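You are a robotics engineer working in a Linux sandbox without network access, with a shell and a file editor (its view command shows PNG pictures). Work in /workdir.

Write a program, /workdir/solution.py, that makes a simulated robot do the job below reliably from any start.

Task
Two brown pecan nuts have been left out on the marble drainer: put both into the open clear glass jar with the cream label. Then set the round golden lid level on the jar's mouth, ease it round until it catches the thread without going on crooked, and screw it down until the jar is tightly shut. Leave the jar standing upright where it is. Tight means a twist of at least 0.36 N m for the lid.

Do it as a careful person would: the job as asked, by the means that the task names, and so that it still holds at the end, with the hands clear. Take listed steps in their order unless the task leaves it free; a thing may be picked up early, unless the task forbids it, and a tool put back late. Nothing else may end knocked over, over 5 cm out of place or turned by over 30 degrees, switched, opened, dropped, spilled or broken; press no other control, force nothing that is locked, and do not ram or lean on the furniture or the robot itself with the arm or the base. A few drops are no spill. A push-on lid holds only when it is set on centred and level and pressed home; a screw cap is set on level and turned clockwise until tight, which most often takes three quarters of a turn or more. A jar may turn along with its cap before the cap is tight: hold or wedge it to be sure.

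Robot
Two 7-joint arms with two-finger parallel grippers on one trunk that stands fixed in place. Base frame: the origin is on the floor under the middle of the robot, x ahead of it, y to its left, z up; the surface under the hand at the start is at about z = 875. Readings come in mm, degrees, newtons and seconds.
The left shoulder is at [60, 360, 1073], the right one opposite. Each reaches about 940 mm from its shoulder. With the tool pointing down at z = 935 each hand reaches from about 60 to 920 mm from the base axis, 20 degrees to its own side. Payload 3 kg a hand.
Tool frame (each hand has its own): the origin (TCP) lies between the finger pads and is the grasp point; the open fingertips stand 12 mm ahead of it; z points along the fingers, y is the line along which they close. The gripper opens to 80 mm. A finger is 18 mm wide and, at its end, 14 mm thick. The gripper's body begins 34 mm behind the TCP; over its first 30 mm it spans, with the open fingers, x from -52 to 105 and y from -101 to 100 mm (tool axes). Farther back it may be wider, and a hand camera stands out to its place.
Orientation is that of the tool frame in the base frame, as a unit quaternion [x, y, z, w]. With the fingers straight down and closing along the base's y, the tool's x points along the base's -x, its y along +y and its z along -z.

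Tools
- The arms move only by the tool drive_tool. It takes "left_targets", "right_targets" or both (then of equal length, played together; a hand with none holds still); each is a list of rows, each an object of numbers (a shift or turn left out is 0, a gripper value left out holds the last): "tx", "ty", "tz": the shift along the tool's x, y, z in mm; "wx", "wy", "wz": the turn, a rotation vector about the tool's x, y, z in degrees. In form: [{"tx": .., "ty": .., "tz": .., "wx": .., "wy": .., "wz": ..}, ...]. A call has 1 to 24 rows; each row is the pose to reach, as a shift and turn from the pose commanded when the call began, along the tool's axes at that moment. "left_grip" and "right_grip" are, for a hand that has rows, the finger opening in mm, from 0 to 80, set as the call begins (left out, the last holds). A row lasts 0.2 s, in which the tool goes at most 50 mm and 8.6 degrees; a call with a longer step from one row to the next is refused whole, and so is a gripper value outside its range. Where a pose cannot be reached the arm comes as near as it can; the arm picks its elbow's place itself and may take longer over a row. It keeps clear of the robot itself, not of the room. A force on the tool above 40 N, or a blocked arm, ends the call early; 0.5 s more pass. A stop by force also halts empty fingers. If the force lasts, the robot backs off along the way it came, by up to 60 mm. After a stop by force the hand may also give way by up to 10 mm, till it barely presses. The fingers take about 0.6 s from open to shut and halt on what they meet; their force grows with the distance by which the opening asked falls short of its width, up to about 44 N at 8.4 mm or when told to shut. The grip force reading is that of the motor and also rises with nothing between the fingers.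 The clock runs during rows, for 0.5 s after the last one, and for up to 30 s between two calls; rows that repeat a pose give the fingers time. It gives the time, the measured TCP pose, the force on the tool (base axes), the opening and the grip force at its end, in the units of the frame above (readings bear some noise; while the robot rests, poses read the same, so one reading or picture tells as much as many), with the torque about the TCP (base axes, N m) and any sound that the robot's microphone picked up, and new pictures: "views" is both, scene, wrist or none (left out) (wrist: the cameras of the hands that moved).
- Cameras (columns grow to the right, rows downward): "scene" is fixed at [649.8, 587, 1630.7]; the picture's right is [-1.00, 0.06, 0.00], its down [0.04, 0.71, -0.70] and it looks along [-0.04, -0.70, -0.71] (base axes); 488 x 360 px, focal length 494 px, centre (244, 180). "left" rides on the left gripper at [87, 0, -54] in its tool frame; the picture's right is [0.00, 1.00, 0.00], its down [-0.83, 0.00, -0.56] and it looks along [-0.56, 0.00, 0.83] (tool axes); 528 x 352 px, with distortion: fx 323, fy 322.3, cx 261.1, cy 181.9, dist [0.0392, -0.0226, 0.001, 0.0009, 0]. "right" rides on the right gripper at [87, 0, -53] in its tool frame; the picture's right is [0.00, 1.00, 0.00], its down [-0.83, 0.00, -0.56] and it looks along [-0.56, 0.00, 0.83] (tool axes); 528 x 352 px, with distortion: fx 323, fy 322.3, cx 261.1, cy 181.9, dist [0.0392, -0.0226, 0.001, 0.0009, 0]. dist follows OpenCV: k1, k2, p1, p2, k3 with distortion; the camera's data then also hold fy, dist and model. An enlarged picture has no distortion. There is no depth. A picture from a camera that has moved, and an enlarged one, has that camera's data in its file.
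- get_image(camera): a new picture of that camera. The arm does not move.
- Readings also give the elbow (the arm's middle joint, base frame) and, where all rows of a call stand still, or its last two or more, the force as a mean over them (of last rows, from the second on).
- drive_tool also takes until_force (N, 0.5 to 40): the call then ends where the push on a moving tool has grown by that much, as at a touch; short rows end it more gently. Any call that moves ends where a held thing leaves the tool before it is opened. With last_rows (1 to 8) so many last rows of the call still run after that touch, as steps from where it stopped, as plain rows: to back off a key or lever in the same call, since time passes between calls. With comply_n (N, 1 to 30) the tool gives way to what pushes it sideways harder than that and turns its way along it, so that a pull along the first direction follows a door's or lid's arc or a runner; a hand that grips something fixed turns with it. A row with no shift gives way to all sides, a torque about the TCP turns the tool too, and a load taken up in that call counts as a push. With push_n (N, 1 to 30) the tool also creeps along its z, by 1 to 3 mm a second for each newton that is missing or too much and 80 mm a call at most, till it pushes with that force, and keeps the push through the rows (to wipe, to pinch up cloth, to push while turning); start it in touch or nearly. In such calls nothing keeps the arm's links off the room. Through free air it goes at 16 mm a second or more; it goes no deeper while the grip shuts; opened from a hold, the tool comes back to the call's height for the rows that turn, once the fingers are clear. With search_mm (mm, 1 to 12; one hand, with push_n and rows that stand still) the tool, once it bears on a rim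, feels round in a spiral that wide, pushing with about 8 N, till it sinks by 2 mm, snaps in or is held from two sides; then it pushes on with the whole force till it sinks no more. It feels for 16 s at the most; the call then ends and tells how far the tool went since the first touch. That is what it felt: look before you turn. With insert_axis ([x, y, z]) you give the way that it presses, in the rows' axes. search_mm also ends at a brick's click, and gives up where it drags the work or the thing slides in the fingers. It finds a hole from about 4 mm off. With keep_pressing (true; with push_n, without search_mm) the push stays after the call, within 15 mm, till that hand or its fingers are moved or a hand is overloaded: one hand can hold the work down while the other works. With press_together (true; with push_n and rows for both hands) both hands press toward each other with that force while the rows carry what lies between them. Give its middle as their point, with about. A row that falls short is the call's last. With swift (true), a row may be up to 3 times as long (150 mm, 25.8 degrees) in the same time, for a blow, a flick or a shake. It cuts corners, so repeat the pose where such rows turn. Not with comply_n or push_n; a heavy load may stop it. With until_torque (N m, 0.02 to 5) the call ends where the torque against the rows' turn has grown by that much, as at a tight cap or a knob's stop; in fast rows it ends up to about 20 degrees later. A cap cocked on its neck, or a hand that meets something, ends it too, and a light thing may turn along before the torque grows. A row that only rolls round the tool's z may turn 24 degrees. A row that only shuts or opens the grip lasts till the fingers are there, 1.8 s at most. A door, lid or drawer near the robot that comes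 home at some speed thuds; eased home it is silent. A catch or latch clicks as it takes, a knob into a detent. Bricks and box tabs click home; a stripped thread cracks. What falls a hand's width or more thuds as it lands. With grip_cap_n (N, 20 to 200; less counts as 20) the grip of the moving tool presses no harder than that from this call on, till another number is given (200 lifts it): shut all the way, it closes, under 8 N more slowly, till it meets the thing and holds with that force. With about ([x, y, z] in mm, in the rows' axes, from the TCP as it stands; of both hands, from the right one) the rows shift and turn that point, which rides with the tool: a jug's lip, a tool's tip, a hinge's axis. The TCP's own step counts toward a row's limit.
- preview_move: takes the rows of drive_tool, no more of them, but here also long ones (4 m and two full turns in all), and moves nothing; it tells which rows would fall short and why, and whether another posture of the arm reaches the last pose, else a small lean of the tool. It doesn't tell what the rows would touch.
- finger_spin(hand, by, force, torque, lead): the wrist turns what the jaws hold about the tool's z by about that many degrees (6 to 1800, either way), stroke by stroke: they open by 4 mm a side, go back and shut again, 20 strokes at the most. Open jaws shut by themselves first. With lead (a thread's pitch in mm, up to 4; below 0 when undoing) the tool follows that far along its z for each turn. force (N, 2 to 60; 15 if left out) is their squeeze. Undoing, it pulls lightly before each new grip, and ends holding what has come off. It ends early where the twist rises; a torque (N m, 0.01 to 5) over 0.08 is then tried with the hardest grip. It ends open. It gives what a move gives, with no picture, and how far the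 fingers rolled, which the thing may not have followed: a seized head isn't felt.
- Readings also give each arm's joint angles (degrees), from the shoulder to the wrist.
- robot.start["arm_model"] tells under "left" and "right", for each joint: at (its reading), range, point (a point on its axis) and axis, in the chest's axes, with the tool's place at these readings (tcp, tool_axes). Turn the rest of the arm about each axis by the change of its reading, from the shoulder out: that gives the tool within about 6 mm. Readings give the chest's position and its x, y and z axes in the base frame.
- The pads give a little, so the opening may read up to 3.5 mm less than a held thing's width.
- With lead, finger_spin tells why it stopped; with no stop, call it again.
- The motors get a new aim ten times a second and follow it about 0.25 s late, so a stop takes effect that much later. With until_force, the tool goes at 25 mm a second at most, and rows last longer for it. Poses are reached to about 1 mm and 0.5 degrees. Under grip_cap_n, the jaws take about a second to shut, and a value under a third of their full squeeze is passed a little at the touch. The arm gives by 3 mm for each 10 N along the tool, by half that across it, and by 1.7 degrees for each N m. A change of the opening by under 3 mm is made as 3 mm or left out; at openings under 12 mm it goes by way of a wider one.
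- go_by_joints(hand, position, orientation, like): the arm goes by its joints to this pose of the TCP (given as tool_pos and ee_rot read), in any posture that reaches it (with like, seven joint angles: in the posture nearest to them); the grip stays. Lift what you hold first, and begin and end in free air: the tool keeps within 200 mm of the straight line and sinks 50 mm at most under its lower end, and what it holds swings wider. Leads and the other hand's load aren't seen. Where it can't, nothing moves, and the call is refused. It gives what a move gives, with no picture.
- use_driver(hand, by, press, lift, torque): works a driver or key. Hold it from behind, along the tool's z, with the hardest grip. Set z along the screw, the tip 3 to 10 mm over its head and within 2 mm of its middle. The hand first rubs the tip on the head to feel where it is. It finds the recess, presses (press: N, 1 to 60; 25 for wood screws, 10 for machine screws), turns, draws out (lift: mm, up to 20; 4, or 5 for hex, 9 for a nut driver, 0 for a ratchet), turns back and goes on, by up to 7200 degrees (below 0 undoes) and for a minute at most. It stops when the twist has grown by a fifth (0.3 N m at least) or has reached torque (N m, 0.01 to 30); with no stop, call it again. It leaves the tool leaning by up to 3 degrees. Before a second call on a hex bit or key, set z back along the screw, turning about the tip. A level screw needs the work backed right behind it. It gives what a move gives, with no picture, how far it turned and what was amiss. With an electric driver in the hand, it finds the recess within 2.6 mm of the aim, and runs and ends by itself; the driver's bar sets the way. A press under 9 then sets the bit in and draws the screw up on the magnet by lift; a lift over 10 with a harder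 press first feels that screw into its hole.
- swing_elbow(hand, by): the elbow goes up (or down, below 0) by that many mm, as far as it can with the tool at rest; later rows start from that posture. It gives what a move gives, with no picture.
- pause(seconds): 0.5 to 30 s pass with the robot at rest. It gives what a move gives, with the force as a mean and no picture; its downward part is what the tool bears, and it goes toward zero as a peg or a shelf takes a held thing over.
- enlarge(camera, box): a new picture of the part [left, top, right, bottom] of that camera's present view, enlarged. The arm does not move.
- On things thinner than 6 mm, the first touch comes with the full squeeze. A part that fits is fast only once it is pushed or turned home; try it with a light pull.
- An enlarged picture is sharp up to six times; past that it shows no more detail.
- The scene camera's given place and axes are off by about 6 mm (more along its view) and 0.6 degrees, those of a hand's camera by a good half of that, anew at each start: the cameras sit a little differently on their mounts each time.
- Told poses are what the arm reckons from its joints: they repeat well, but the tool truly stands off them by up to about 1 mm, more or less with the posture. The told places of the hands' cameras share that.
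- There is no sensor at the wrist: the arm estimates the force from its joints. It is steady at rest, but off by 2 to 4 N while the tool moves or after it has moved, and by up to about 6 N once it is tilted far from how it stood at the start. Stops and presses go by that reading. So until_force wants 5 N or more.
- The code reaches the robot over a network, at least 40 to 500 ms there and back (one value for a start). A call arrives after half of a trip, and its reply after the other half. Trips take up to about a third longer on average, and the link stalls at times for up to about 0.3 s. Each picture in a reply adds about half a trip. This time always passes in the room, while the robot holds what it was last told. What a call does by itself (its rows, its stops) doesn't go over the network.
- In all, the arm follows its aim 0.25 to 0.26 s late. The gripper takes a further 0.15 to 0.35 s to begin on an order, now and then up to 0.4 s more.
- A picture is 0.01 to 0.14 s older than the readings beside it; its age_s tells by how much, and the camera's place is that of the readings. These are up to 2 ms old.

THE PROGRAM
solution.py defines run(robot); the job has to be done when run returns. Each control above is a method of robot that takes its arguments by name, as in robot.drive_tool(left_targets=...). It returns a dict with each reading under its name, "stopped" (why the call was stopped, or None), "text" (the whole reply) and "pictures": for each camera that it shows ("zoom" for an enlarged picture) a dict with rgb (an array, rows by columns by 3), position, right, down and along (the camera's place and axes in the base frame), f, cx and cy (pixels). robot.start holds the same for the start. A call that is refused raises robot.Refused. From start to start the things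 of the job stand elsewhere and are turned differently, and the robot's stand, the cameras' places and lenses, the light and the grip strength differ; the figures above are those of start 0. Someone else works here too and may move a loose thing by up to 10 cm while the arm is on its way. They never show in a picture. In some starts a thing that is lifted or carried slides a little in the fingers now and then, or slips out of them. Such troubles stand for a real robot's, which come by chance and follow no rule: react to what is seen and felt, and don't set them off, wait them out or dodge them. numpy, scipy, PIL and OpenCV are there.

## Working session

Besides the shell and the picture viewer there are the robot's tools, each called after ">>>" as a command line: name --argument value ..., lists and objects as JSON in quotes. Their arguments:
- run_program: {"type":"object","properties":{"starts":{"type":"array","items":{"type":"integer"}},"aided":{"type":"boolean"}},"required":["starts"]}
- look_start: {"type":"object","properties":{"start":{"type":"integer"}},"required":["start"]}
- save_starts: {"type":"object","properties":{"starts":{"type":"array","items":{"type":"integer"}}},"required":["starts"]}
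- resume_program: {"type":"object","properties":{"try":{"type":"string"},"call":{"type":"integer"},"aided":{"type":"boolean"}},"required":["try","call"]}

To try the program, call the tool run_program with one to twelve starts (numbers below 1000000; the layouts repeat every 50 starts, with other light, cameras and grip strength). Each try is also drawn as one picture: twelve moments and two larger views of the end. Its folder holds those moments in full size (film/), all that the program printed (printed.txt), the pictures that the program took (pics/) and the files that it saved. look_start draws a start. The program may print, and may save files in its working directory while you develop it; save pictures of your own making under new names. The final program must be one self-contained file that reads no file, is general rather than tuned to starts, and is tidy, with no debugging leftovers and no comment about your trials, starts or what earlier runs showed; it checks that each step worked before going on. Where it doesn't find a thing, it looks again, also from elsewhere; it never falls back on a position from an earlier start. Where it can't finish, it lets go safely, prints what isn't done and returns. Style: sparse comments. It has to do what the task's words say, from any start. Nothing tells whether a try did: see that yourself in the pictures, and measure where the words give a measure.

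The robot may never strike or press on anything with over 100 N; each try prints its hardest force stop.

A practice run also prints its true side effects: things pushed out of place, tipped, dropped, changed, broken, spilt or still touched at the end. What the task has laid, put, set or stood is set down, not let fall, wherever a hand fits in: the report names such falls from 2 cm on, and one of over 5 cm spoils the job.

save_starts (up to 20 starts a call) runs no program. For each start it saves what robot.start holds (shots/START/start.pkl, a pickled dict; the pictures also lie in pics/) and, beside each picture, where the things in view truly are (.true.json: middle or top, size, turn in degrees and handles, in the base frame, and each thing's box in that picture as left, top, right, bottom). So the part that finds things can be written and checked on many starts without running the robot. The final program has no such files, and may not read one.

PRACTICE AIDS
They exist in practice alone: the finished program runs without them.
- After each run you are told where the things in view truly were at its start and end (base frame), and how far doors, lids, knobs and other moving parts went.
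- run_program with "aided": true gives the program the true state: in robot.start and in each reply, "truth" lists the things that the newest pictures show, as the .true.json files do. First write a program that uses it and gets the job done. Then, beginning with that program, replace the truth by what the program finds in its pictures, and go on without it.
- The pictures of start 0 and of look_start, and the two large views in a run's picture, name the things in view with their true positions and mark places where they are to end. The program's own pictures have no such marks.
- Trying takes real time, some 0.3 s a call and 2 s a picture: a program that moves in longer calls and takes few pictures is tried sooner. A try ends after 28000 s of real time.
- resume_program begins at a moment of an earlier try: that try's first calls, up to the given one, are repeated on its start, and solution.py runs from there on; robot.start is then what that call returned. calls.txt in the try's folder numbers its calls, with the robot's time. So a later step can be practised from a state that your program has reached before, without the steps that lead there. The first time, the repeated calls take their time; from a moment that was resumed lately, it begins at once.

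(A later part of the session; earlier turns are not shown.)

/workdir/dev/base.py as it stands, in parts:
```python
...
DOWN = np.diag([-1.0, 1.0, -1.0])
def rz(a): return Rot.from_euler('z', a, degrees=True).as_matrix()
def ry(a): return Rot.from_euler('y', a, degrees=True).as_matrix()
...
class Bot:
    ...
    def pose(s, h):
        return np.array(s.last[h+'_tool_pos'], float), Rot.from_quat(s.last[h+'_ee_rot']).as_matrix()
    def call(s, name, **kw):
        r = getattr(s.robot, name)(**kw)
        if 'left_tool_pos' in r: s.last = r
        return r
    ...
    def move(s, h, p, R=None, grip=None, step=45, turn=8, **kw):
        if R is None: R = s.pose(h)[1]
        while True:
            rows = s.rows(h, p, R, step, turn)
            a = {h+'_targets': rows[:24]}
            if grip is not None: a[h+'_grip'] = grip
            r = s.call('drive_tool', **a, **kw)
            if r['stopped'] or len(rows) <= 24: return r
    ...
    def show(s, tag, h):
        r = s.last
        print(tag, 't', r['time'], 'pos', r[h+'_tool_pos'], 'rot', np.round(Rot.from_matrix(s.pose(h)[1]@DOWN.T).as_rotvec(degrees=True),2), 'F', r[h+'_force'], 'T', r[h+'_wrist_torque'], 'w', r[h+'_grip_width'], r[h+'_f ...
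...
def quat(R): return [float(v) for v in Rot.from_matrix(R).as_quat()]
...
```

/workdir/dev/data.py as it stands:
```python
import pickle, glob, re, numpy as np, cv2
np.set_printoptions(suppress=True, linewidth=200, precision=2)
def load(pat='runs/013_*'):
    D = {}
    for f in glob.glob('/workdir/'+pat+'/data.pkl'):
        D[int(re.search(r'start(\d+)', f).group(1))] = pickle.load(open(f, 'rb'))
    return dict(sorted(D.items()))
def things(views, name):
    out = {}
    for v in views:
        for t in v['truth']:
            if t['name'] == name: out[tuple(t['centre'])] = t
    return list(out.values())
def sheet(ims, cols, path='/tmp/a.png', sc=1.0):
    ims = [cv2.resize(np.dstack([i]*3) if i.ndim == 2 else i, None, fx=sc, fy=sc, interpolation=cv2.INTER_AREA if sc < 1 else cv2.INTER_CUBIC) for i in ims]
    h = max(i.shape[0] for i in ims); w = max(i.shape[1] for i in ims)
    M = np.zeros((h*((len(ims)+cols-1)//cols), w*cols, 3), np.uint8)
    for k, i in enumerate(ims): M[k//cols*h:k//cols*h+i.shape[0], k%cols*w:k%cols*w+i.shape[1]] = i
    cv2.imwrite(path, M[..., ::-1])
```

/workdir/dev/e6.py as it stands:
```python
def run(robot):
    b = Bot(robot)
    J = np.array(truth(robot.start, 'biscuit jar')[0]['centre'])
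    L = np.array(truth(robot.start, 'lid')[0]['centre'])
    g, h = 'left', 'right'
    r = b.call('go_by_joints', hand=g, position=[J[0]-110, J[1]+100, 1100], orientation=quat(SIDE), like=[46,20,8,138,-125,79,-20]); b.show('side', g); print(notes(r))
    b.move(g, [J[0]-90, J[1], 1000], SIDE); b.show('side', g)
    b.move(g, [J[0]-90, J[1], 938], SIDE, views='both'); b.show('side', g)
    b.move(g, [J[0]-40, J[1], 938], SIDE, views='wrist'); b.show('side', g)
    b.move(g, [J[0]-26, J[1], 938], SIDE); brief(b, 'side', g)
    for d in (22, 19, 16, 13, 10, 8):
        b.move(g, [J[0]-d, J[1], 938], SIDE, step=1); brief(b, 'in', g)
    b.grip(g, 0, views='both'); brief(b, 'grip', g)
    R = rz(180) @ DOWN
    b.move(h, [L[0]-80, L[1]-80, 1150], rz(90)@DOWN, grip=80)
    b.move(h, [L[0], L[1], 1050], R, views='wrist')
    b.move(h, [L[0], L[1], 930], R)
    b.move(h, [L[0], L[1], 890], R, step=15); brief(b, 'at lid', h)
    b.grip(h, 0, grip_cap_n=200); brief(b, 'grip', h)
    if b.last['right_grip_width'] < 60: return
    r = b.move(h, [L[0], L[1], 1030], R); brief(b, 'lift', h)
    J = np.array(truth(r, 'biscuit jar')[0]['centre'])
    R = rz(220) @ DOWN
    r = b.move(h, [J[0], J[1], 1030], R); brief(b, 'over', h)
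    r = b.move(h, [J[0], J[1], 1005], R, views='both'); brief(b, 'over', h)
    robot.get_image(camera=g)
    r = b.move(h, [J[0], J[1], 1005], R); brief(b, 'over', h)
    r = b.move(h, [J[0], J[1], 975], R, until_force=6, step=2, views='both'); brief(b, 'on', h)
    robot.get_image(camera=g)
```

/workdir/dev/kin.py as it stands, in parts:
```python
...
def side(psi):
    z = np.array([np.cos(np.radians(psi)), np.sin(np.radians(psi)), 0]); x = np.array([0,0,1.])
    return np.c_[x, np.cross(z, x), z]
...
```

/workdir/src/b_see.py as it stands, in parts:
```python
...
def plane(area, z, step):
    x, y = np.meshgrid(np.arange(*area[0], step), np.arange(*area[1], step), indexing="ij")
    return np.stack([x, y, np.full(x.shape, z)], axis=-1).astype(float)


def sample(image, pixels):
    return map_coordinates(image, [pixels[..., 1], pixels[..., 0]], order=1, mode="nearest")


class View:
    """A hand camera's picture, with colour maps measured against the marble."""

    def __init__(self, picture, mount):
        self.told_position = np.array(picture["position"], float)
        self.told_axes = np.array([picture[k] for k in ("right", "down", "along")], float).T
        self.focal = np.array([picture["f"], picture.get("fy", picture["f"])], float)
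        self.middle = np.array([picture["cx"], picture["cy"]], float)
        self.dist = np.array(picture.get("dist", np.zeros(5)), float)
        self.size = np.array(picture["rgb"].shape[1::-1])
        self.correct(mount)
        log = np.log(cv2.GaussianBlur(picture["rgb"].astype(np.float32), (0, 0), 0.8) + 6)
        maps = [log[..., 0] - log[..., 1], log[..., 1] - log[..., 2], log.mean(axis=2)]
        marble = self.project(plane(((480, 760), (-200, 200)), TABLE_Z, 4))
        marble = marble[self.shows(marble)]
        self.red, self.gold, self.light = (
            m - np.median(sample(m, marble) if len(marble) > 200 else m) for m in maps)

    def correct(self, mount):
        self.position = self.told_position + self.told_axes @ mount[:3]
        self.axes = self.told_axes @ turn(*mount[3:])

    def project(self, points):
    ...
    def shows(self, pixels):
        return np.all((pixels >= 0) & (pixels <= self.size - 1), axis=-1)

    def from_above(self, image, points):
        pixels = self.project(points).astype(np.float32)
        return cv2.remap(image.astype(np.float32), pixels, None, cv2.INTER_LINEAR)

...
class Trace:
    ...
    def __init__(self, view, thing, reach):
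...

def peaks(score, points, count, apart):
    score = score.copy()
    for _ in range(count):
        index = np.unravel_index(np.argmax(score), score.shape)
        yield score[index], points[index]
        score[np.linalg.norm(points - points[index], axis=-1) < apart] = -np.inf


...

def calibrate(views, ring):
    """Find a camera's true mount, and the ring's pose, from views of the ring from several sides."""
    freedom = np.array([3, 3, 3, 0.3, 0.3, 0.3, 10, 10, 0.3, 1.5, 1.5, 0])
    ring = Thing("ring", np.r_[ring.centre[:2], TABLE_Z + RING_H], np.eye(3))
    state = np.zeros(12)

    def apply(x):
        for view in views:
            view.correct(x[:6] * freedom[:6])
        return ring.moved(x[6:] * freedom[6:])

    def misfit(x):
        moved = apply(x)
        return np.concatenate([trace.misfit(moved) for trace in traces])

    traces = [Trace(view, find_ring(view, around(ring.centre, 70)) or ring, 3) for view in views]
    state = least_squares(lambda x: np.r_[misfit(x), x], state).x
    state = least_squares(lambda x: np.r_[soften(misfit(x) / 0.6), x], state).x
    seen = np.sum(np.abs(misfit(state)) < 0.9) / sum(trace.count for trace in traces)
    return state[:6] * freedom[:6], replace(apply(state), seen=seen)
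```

View /tmp/a.png

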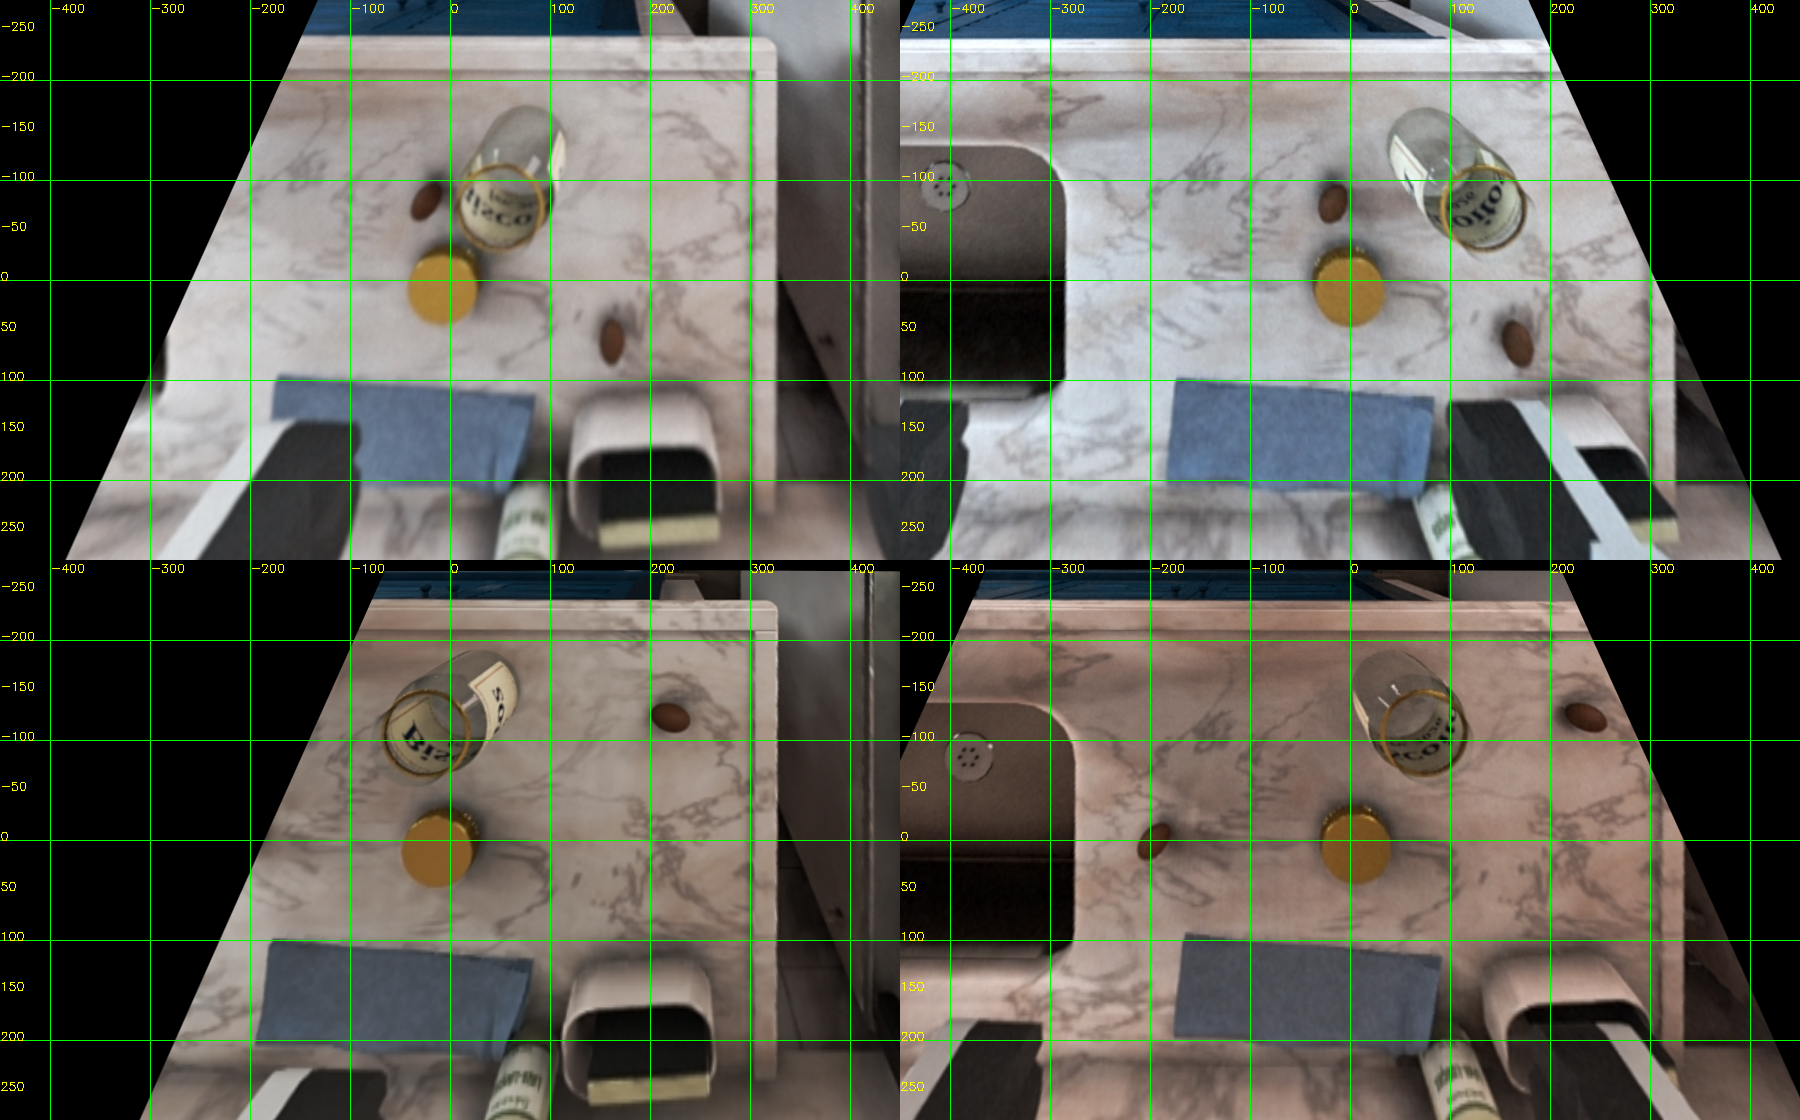

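```bash
cd /workdir && cat > dev/e10.py <<'E'
def run(robot):
    b = Bot(robot)
    b.move('right', [330, -400, 1200], DOWN); b.move('left', [330, 400, 1200], DOWN)
    R0 = rz(180) @ ry(94) @ DOWN
    r = b.call('go_by_joints', hand='left', position=[420, 120, 1150], orientation=quat(R0), like=[46,20,8,138,-125,79,-20])
    b.show('side', 'left')
    first = True
    for psi in (0, 20, 40):
        for jx in (400, 430, 462, 500, 580, 680):
            line = []
            for jy in (-300, -200, -100, 0, 60):
                R = rz(-psi) @ R0
                p0, Rn = b.pose('left')
                rows = []
                for back, z in ((50, 1100), (50, 942), (8, 945)):
                    p = np.array([jx, jy, z]) - back * np.array([np.cos(np.radians(-psi)), np.sin(np.radians(-psi)), 0])
                    rows.append(dict(zip(('tx','ty','tz','wx','wy','wz'), map(float, np.r_[Rn.T@(p-p0), Rot.from_matrix(Rn.T@R).as_rotvec(degrees=True)]))))
                r = robot.preview_move(left_targets=rows)
                if first: print(r.keys(), r['text']); first = False
                line.append('%d: %s' % (jy, r['text'][:150].replace('\n', ' ')))
            print(psi, jx, ' || '.join(line))
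E
cat dev/base.py dev/e10.py > solution.py
```

```text
(no output)
```

>>> run_program --starts '[7]' --aided true

```text
start 7: the program ran to its end; ended at 49 s after 93 calls; force stops 0; side effects: none; picture: runs/014_start7/film.png
truly, at the start (base frame, mm): pecan nut middle [606.0, -190.0, 887.0], turned 82.0 degrees; biscuit jar middle [462.0, 26.0, 929.0], turned 72.0 degrees; pecan nut middle [587.0, 122.0, 887.0], turned -45.0 degrees; spare wall tap middle [739.0, 106.0, 1162.0], turned to 0.0 degrees (shut 0.0, open 120.0); sink tap middle [694.0, -462.0, 1176.0], turned to 0.0 degrees (shut 0.0, open 120.0); dish sponge middle [748.0, 235.0, 913.0]; lid middle [600.0, 30.0, 882.0], turned -90.0 degrees; dish soap bottle middle [804.0, 121.0, 967.0], turned -80.0 degrees; sponge caddy middle [755.0, 225.0, 896.0], turned -86.0 degrees
truly, at the end (base frame, mm): pecan nut middle [606.0, -190.0, 887.0], turned 82.0 degrees; biscuit jar middle [462.0, 26.0, 929.0], turned 72.0 degrees; pecan nut middle [587.0, 122.0, 887.0], turned -45.0 degrees; spare wall tap middle [739.0, 106.0, 1162.0], turned to 0.0 degrees (shut 0.0, open 120.0); lid middle [600.0, 30.0, 882.0], turned -90.0 degrees; sink tap middle [694.0, -462.0, 1176.0], turned to 0.0 degrees (shut 0.0, open 120.0); dish sponge middle [748.0, 235.0, 913.0]; dish soap bottle middle [804.0, 121.0, 967.0], turned -80.0 degrees; sponge caddy middle [755.0, 225.0, 896.0], turned -86.0 degrees
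truly, parts that move: spare wall tap turns from 0 (shut) to 120 (open) degrees: 0 at the start, 0 to 0 on the way, 0 at the end; sink tap turns from 0 (shut) to 120 (open) degrees: 0 at the start, 0 to 0 on the way, 0 at the end; front right burner knob turns from 0 (shut) to 160 (open) degrees: 0 at the start, 0 to 0 on the way, 0 at the end; back right burner knob turns from 0 (shut) to 160 (open) degrees: 0 at the start, 0 to 0 on the way, 0 at the end
mm and 5.0 degrees; another posture of the arm r || 60: left hand would fall short: row 1, 2 (row 1: joint 5 at its end (1 is at the shoulder); short by 16.0 mm and 11.0 degrees; another posture of the arm 
40 462 -300: every row is in reach || -200: every row is in reach || -100: every row is in reach || 0: left hand would fall short: row 1, 2 (row 1: joint 5 at its end (1 is at the shoulder); short by 20.0 mm and 8.0 degrees; another posture of the arm r || 60: left hand would fall short: row 1, 2, 3 (row 1: joint 5 at its end (1 is at the shoulder); short by 18.0 mm and 13.0 degrees; another posture of the a
40 500 -300: every row is in reach || -200: every row is in reach || -100: left hand would fall short: row 1, 2 (row 1: joint 5 at its end (1 is at the shoulder); short by 19.0 mm and 4.0 degrees; another posture of the arm r || 0: left hand would fall short: row 1, 2 (row 1: joint 5 at its end (1 is at the shoulder); short by 30.0 mm and 11.0 degrees; another posture of the arm  || 60: left hand would fall short: row 1, 2, 3 (row 1: joint 5 at its end (1 is at the shoulder); short by 26.0 mm and 15.0 degrees; another posture of the a
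40 580 -300: every row is in reach || -200: left hand would fall short: row 2 (row 2: joint 5 at its end (1 is at the shoulder); short by 159.0 mm and 1.0 degrees; another posture of the arm rea || -100: left hand would fall short: row 1, 2, 3 (row 1: joint 5 at its end (1 is at the shoulder); short by 53.0 mm and 9.0 degrees; another posture of the ar || 0: left hand would fall short: row 1, 2, 3 (row 1: joint 5 at its end (1 is at the shoulder); short by 58.0 mm and 15.0 degrees; another posture of the a || 60: left hand would fall short: row 1, 2, 3 (row 1: joint 5 at its end (1 is at the shoulder); short by 60.0 mm and 18.0 degrees; another posture of the a
40 680 -300: every row is in reach || -200: left hand would fall short: row 1, 2 (row 1: joint 5 at its end (1 is at the shoulder); short by 76.0 mm and 8.0 degrees; another posture of the arm r || -100: left hand would fall short: row 1, 2, 3 (row 1: joint 5 at its end (1 is at the shoulder); short by 98.0 mm and 14.0 degrees; another posture of the a || 0: left hand would fall short: row 1, 2, 3 (row 1: joint 5 at its end (1 is at the shoulder); short by 110.0 mm and 18.0 degrees; another posture of the  || 60: left hand would fall short: row 1, 2, 3 (row 1: joint 5 at its end (1 is at the shoulder); short by 116.0 mm and 21.0 degrees; another posture of the
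```

```bash
cd /workdir && python3 - <<'E'
import re
for l in open('runs/014_start7/printed.txt'):
    if '||' in l:
        h,rest=l.split(' ',2)[:2],l.split(' ',2)[2]
        o=[]
        for p in rest.split('||'):
            if 'every row' in p: o.append('ok'.ljust(22))
            else:
                m=re.search(r'short: (row [\d, ]+)\((.*?)(\(|;)',p); o.append((m.group(1)[4:]+m.group(2)[7:22]).ljust(22) if m else p[:60])
        print(h,*o)
    else: print(l[:300])
E
```

```text
side t 10.9 pos [419.6, 119.8, 1150.2] rot [ 131.79   -0.18 -122.44] F [0.8, 1.6, 0.4] T [-0.32, -0.15, -0.52] w 80.0 0.1 J [42.6, -35.6, 7.5, 164.0, -119.4, 59.8, -39.8] stop None

dict_keys(['stopped', 'text', 'left hand would fall short', 'truth', 'pictures']) left hand would fall short: row 1, 2, 3 (row 1: the arm would meet the other arm; short by 107.0 mm and 0.0 degrees; no clear posture reaches the last pose from here; it does with the tool turned by [1.0, -11.0, -11.0]
['0', '400'] 1, 2, 3 the arm would m 1, 2 the arm would m   ok                     ok                     ok                    
['0', '430'] 1, 2, 3 the arm would m ok                     ok                     ok                     ok                    
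['0', '462'] ok                     ok                     ok                     ok                     ok                    
['0', '500'] ok                     ok                     ok                     ok                     ok                    
['0', '580'] ok                     ok                     ok                     ok                     ok                    
['0', '680'] ok                     ok                     ok                     ok                     ok                    
['20', '400'] 1 the arm would m      ok                     ok                     ok                     ok                    
['20', '430'] ok                     ok                     ok                     ok                     ok                    
['20', '462'] ok                     ok                     ok                     ok                     ok                    
['20', '500'] ok                     ok                     ok                     ok                     ok                    
['20', '580'] ok                     ok                     ok                     ok                     ok                    
['20', '680'] ok                     ok                     ok                     ok                     1, 2 joint 5 at its   
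['40', '400'] ok                     ok                     ok                     1 joint 5 at its       1, 2 joint 4, 5 at i  
['40', '430'] ok                     ok                     ok                     1, 2 joint 5 at its    1, 2 joint 5 at its   
['40', '462'] ok                     ok                     ok                     1, 2 joint 5 at its    1, 2, 3 joint 5 at its 
['40', '500'] ok                     ok                     1, 2 joint 5 at its    1, 2 joint 5 at its    1, 2, 3 joint 5 at its 
['40', '580'] ok                     2 joint 5 at its       1, 2, 3 joint 5 at its  1, 2, 3 joint 5 at its  1, 2, 3 joint 5 at its 
['40', '680'] ok                     1, 2 joint 5 at its    1, 2, 3 joint 5 at its  1, 2, 3 joint 5 at its  1, 2, 3 joint 5 at its 
```

```bash
cd /workdir && cat > src/a_head.py <<'E'
"""Put two pecan nuts into the glass jar, then set its lid on and screw it tight."""
from dataclasses import dataclass, replace
from functools import lru_cache

import cv2
import numpy as np
from scipy.ndimage import gaussian_filter1d, map_coordinates
from scipy.optimize import least_squares
from scipy.spatial.transform import Rotation

# Lengths are in mm, angles in degrees, forces in N and torques in N m.
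TABLE_Z = 875.0
JAR_R, JAR_H = 40.0, 108.0
RING_R, RING_H = 32.2, 93.0
LID_R, LID_H = 34.0, 15.0
NUT_AXES = np.array([20.0, 11.0, 12.5])
RIM_Z = TABLE_Z + JAR_H
SEATED_Z = RIM_Z - 1.0
CARRY_Z = RIM_Z + 42.0
COUNTER = ((360.0, 900.0), (-420.0, 420.0))

# Measured from the cloth's front corner on the sink's side.
DRAINER = ((-335.0, 115.0), (-108.0, 495.0))
FIXTURES = [  # x range, y range, z range
    ((118, 400), (-900, 900), (0, 2000)),  # wall
    ((14, 102), (300, 440), (0, 918)),  # caddy
    ((33, 65), (328, 434), (0, 949)),  # sponge
    ((79, 135), (236, 292), (0, 1061)),  # soap bottle
    ((29, 160), (226, 262), (1025, 1140)),  # tap spout
    ((11, 160), (214, 284), (1135, 1200)),  # tap handle
    ((-160, 160), (-410, -240), (900, 1260)),  # sink tap
]

# The hand as boxes in the tool frame, without its fingers.
HAND = [
    ((-21, 21), (-101, 101), (-55, -34)),
    ((-31, 31), (-101, 101), (-105, -55)),
    ((-52, -28), (-17, 17), (-85, -45)),
    ((30, 108), (-21, 21), (-95, -48)),
    ((-45, 45), (-105, 105), (-170, -105)),
    ((-50, 50), (-50, 50), (-270, -170)),
]
CAMERA = np.array([87.0, 0.0, -54.0])
FINGERTIP = 12.0

UP = np.array([0.0, 0.0, 1.0])
DOWN = np.diag([-1.0, 1.0, -1.0])


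class Setback(Exception):
    """A step did not work out."""


def turn(*vector):
    return Rotation.from_rotvec(vector, degrees=True).as_matrix()


def unit(vectors):
    return vectors / np.linalg.norm(vectors, axis=-1, keepdims=True)


def circle(count):
    angles = np.linspace(0, 2 * np.pi, count, endpoint=False)
    return np.stack([np.cos(angles), np.sin(angles), 0 * angles], axis=1)


def apart(a, b):
    return float(np.hypot(a[0] - b[0], a[1] - b[1]))


def at_height(point, z):
    return np.array([point[0], point[1], z])


def finger_boxes(opening):
    half = opening / 2
    return [box for side in (1, -1) for box in (
        ((-9, 9), sorted((side * half, side * (half + 14))), (-6, FINGERTIP)),
        ((-11, 11), sorted((side * half, side * (half + 27))), (-34, -6)))]


@lru_cache(maxsize=None)
def surface(*ranges):
    grid = np.stack(np.meshgrid(*(np.linspace(a, b, 2 + int((b - a) / 12)) for a, b in ranges)), -1)
    points = grid.reshape(-1, 3)
    return points[np.any((points == points.min(axis=0)) | (points == points.max(axis=0)), axis=1)]


def box_points(boxes):
    return np.vstack([surface(*map(tuple, box)) for box in boxes])
E
python3 - <<'E'
s=open('/workdir/src/b_see.py').read()
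s=s.replace('''    def __init__(self, picture, mount):
''','''    def __init__(self, picture, mount, own_parts=()):
''')
s=s.replace('''        self.correct(mount)
        log =''','''        self.correct(mount)
        self.hidden = np.zeros(picture["rgb"].shape[:2], np.uint8)
        for points in own_parts:
            cv2.fillConvexPoly(self.hidden, cv2.convexHull(self.project(points).astype(np.int32)), 1)
        self.hidden = cv2.dilate(self.hidden, np.ones((9, 9)))
        log =''')
s=s.replace('''        return np.all((pixels >= 0) & (pixels <= self.size - 1), axis=-1)
''','''        inside = np.all((pixels >= 0) & (pixels <= self.size - 1), axis=-1)
        return inside & (sample(self.hidden, pixels) == 0)
''')
s=s.replace("def peaks(score, points, count, apart):","def peaks(score, points, count, spacing):").replace("axis=-1) < apart]","axis=-1) < spacing]")
s=s.replace('''def calibrate(views''','''def find_cloth_corner(view):
    step = 2.0
    points = plane(((600, 950), (-400, 300)), TABLE_Z + 2, step)
    blue = (view.red < -0.08) & (view.gold < -0.06) & (view.hidden == 0)
    blue = (view.from_above(blue, points) > 0.5).astype(np.uint8)
    count, labels = cv2.connectedComponents(cv2.morphologyEx(blue, cv2.MORPH_OPEN, np.ones((3, 3))))
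    if count < 2:
        return None
    cloth = labels == 1 + np.argmax(np.bincount(labels.ravel())[1:])
    columns = np.flatnonzero(cloth.any(axis=0))
    front = points[np.argmax(cloth[:, columns], axis=0), columns]
    if not 240 < len(columns) * step < 300:
        return None
    end = front[-1, 1]
    return np.array([np.median(front[:, 0]) - 9.5, end - 259, 0.0])


def calibrate(views''')
open('/workdir/src/b_see.py','w').write(s)
E
cat > /tmp/v.py <<'E'
import sys,time; sys.path.insert(0,'dev')
from data import *
exec(open('src/a_head.py').read()+open('src/b_see.py').read())
D=load()
ims=[]
for s,V in D.items():
    L=np.array(things(V,'lid')[0]['centre'])
    o=[]
    for k in (0,1,2):
        p,R=V[k]['pose']
        fb=finger_boxes(80)
        parts=[p+box_points(fb[i:i+2])@R.T for i in (0,2)]
        v=View(V[k]['pic'],np.zeros(6),parts)
        c=find_cloth_corner(v)
        o.append(None if c is None else (c-L)[:2].round())
        if k==1: ims.append((V[k]['pic']['rgb']*(1-0.4*v.hidden[...,None])+np.array([90,0,0])*((v.red < -0.08) & (v.gold < -0.06))[...,None]).clip(0,255).astype(np.uint8))
    print(s,o)
sheet(ims,4,'/tmp/a.png',0.8)
E
python3 /tmp/v.py
```

```text
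0 [array([  92., -175.]), array([  96., -177.]), array([  92., -175.])]
1 [array([  92., -171.]), array([  90., -181.]), array([  88., -157.])]
2 [None, array([ 100., -177.]), None]
3 [array([  98., -177.]), array([  92., -169.]), array([  92., -169.])]
4 [array([  90., -167.]), array([  98., -167.]), None]
6 [array([  94., -175.]), array([ 104., -171.]), array([ 102., -171.])]
8 [array([  94., -175.]), array([  96., -173.]), array([  96., -173.])]
10 [None, None, array([ 100., -173.])]
11 [array([ 100., -173.]), None, None]
15 [array([ 100., -171.]), array([ 102., -179.]), None]
17 [None, None, None]
19 [array([ 102., -171.]), array([  96., -171.]), array([  94., -173.])]
```

View /tmp/a.png

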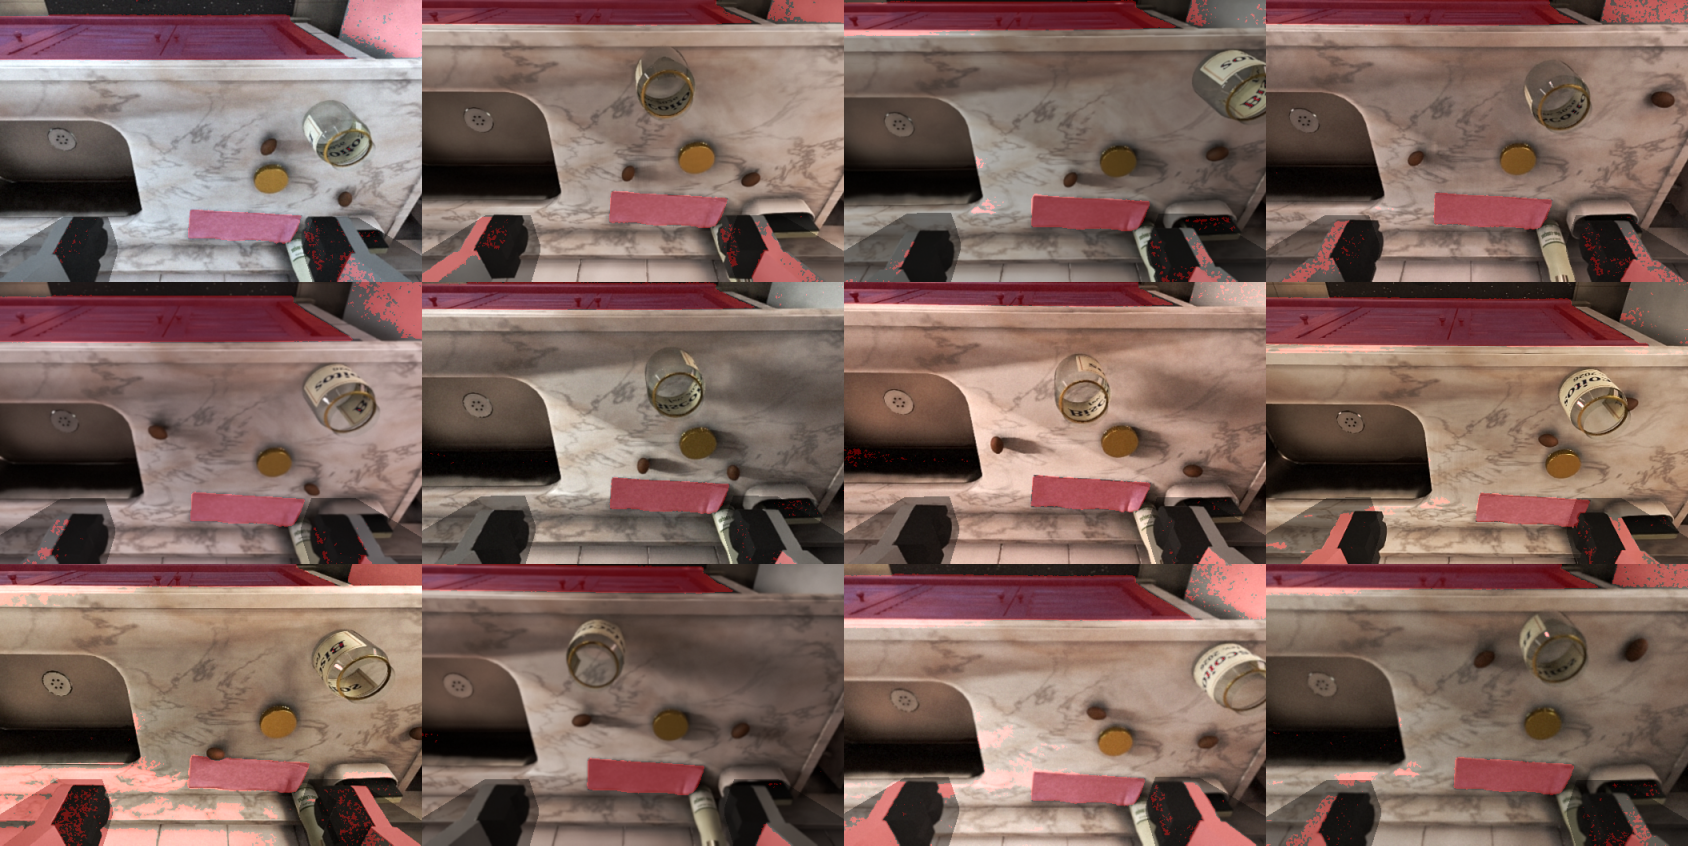

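```bash
cd /workdir && sed -i 's/blue = (view.red < -0.08) \& (view.gold < -0.06) \& (view.hidden == 0)/blue = (view.red + view.gold < -0.2) \& (view.light < -0.1) \& (view.hidden == 0)/' src/b_see.py && cat > /tmp/v.py <<'E'
import sys,time; sys.path.insert(0,'dev')
from data import *
exec(open('src/a_head.py').read()+open('src/b_see.py').read())
D=load()
for s,V in D.items():
    L=np.array(things(V,'lid')[0]['centre'])
    o=[]
    for k in (0,1,2):
        p,R=V[k]['pose']
        fb=finger_boxes(80)
        parts=[p+box_points(fb[i:i+2])@R.T for i in (0,2)]
        v=View(V[k]['pic'],np.zeros(6),parts)
        c=find_cloth_corner(v)
        px=v.project(plane(((L[0]+125,L[0]+160),(L[1]-160,L[1]+50)),877,3)); px=px[v.shows(px)]
        o.append((None if c is None else (c-L)[:2].round(), np.percentile(sample(v.red+v.gold,px),[50,95]), np.percentile(sample(v.light,px),[50,95])))
    print(s,*o)
E
python3 /tmp/v.py | sed 's/array//g'
```

```text
0 (([  92., -177.]), ([-0.41, -0.39]), ([-0.36, -0.29])) (([  96., -179.]), ([-0.42, -0.41]), ([-0.37, -0.32])) (([  94., -175.]), ([-0.41, -0.39]), ([-0.35, -0.3 ]))
1 (([  96., -173.]), ([-0.38, -0.36]), ([-0.33, -0.28])) (([  90., -181.]), ([-0.39, -0.38]), ([-0.33, -0.29])) (([  86., -179.]), ([-0.4 , -0.39]), ([-0.32, -0.28]))
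2 (([ 100., -179.]), ([-0.36, -0.34]), ([-0.47, -0.36])) (([ 104., -177.]), ([-0.39, -0.38]), ([-0.46, -0.4 ])) (None, ([-0.36, -0.34]), ([-0.49, -0.43]))
3 (([  98., -177.]), ([-0.38, -0.37]), ([-0.43, -0.38])) (([  94., -171.]), ([-0.38, -0.37]), ([-0.34, -0.29])) (([  94., -169.]), ([-0.39, -0.33]), ([-0.3 , -0.24]))
4 (([  90., -169.]), ([-0.39, -0.08]), ([-0.33, -0.28])) (([ 100., -169.]), ([-0.4 , -0.38]), ([-0.28, -0.24])) (None, ([-0.39, -0.17]), ([-0.29, -0.23]))
6 (([  96., -175.]), ([-0.38, -0.37]), ([-0.39, -0.32])) (([ 104., -173.]), ([-0.37, -0.35]), ([-0.4 , -0.35])) (([ 102., -173.]), ([-0.36, -0.34]), ([-0.4 , -0.32]))
8 (([  94., -175.]), ([-0.38, -0.25]), ([-0.52, -0.47])) (([  96., -175.]), ([-0.36, -0.34]), ([-0.53, -0.48])) (([  96., -173.]), ([-0.35, -0.33]), ([-0.55, -0.47]))
10 (None, ([-0.39, -0.37]), ([-0.4 , -0.31])) (None, ([-0.39, -0.37]), ([-0.34, -0.29])) (([ 100., -173.]), ([-0.4 , -0.38]), ([-0.31, -0.24]))
11 (([ 100., -173.]), ([-0.4 , -0.39]), ([-0.18, -0.1 ])) (([  92., -169.]), ([-0.44, -0.42]), ([-0.13, -0.05])) (([ 100., -173.]), ([-0.43, -0.4 ]), ([-0.18, -0.09]))
15 (([ 102., -171.]), ([-0.37, -0.35]), ([-0.29, -0.22])) (([ 102., -179.]), ([-0.38, -0.37]), ([-0.33, -0.28])) (None, ([-0.37, -0.33]), ([-0.37, -0.33]))
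17 (None, ([-0.35, -0.32]), ([-0.46, -0.38])) (([  94., -177.]), ([-0.38, -0.35]), ([-0.37, -0.28])) (None, ([-0.35, -0.12]), ([-0.48, -0.41]))
19 (([ 104., -173.]), ([-0.39, -0.37]), ([-0.36, -0.29])) (([  96., -173.]), ([-0.4 , -0.38]), ([-0.34, -0.28])) (([  96., -173.]), ([-0.4 , -0.38]), ([-0.29, -0.23]))
```

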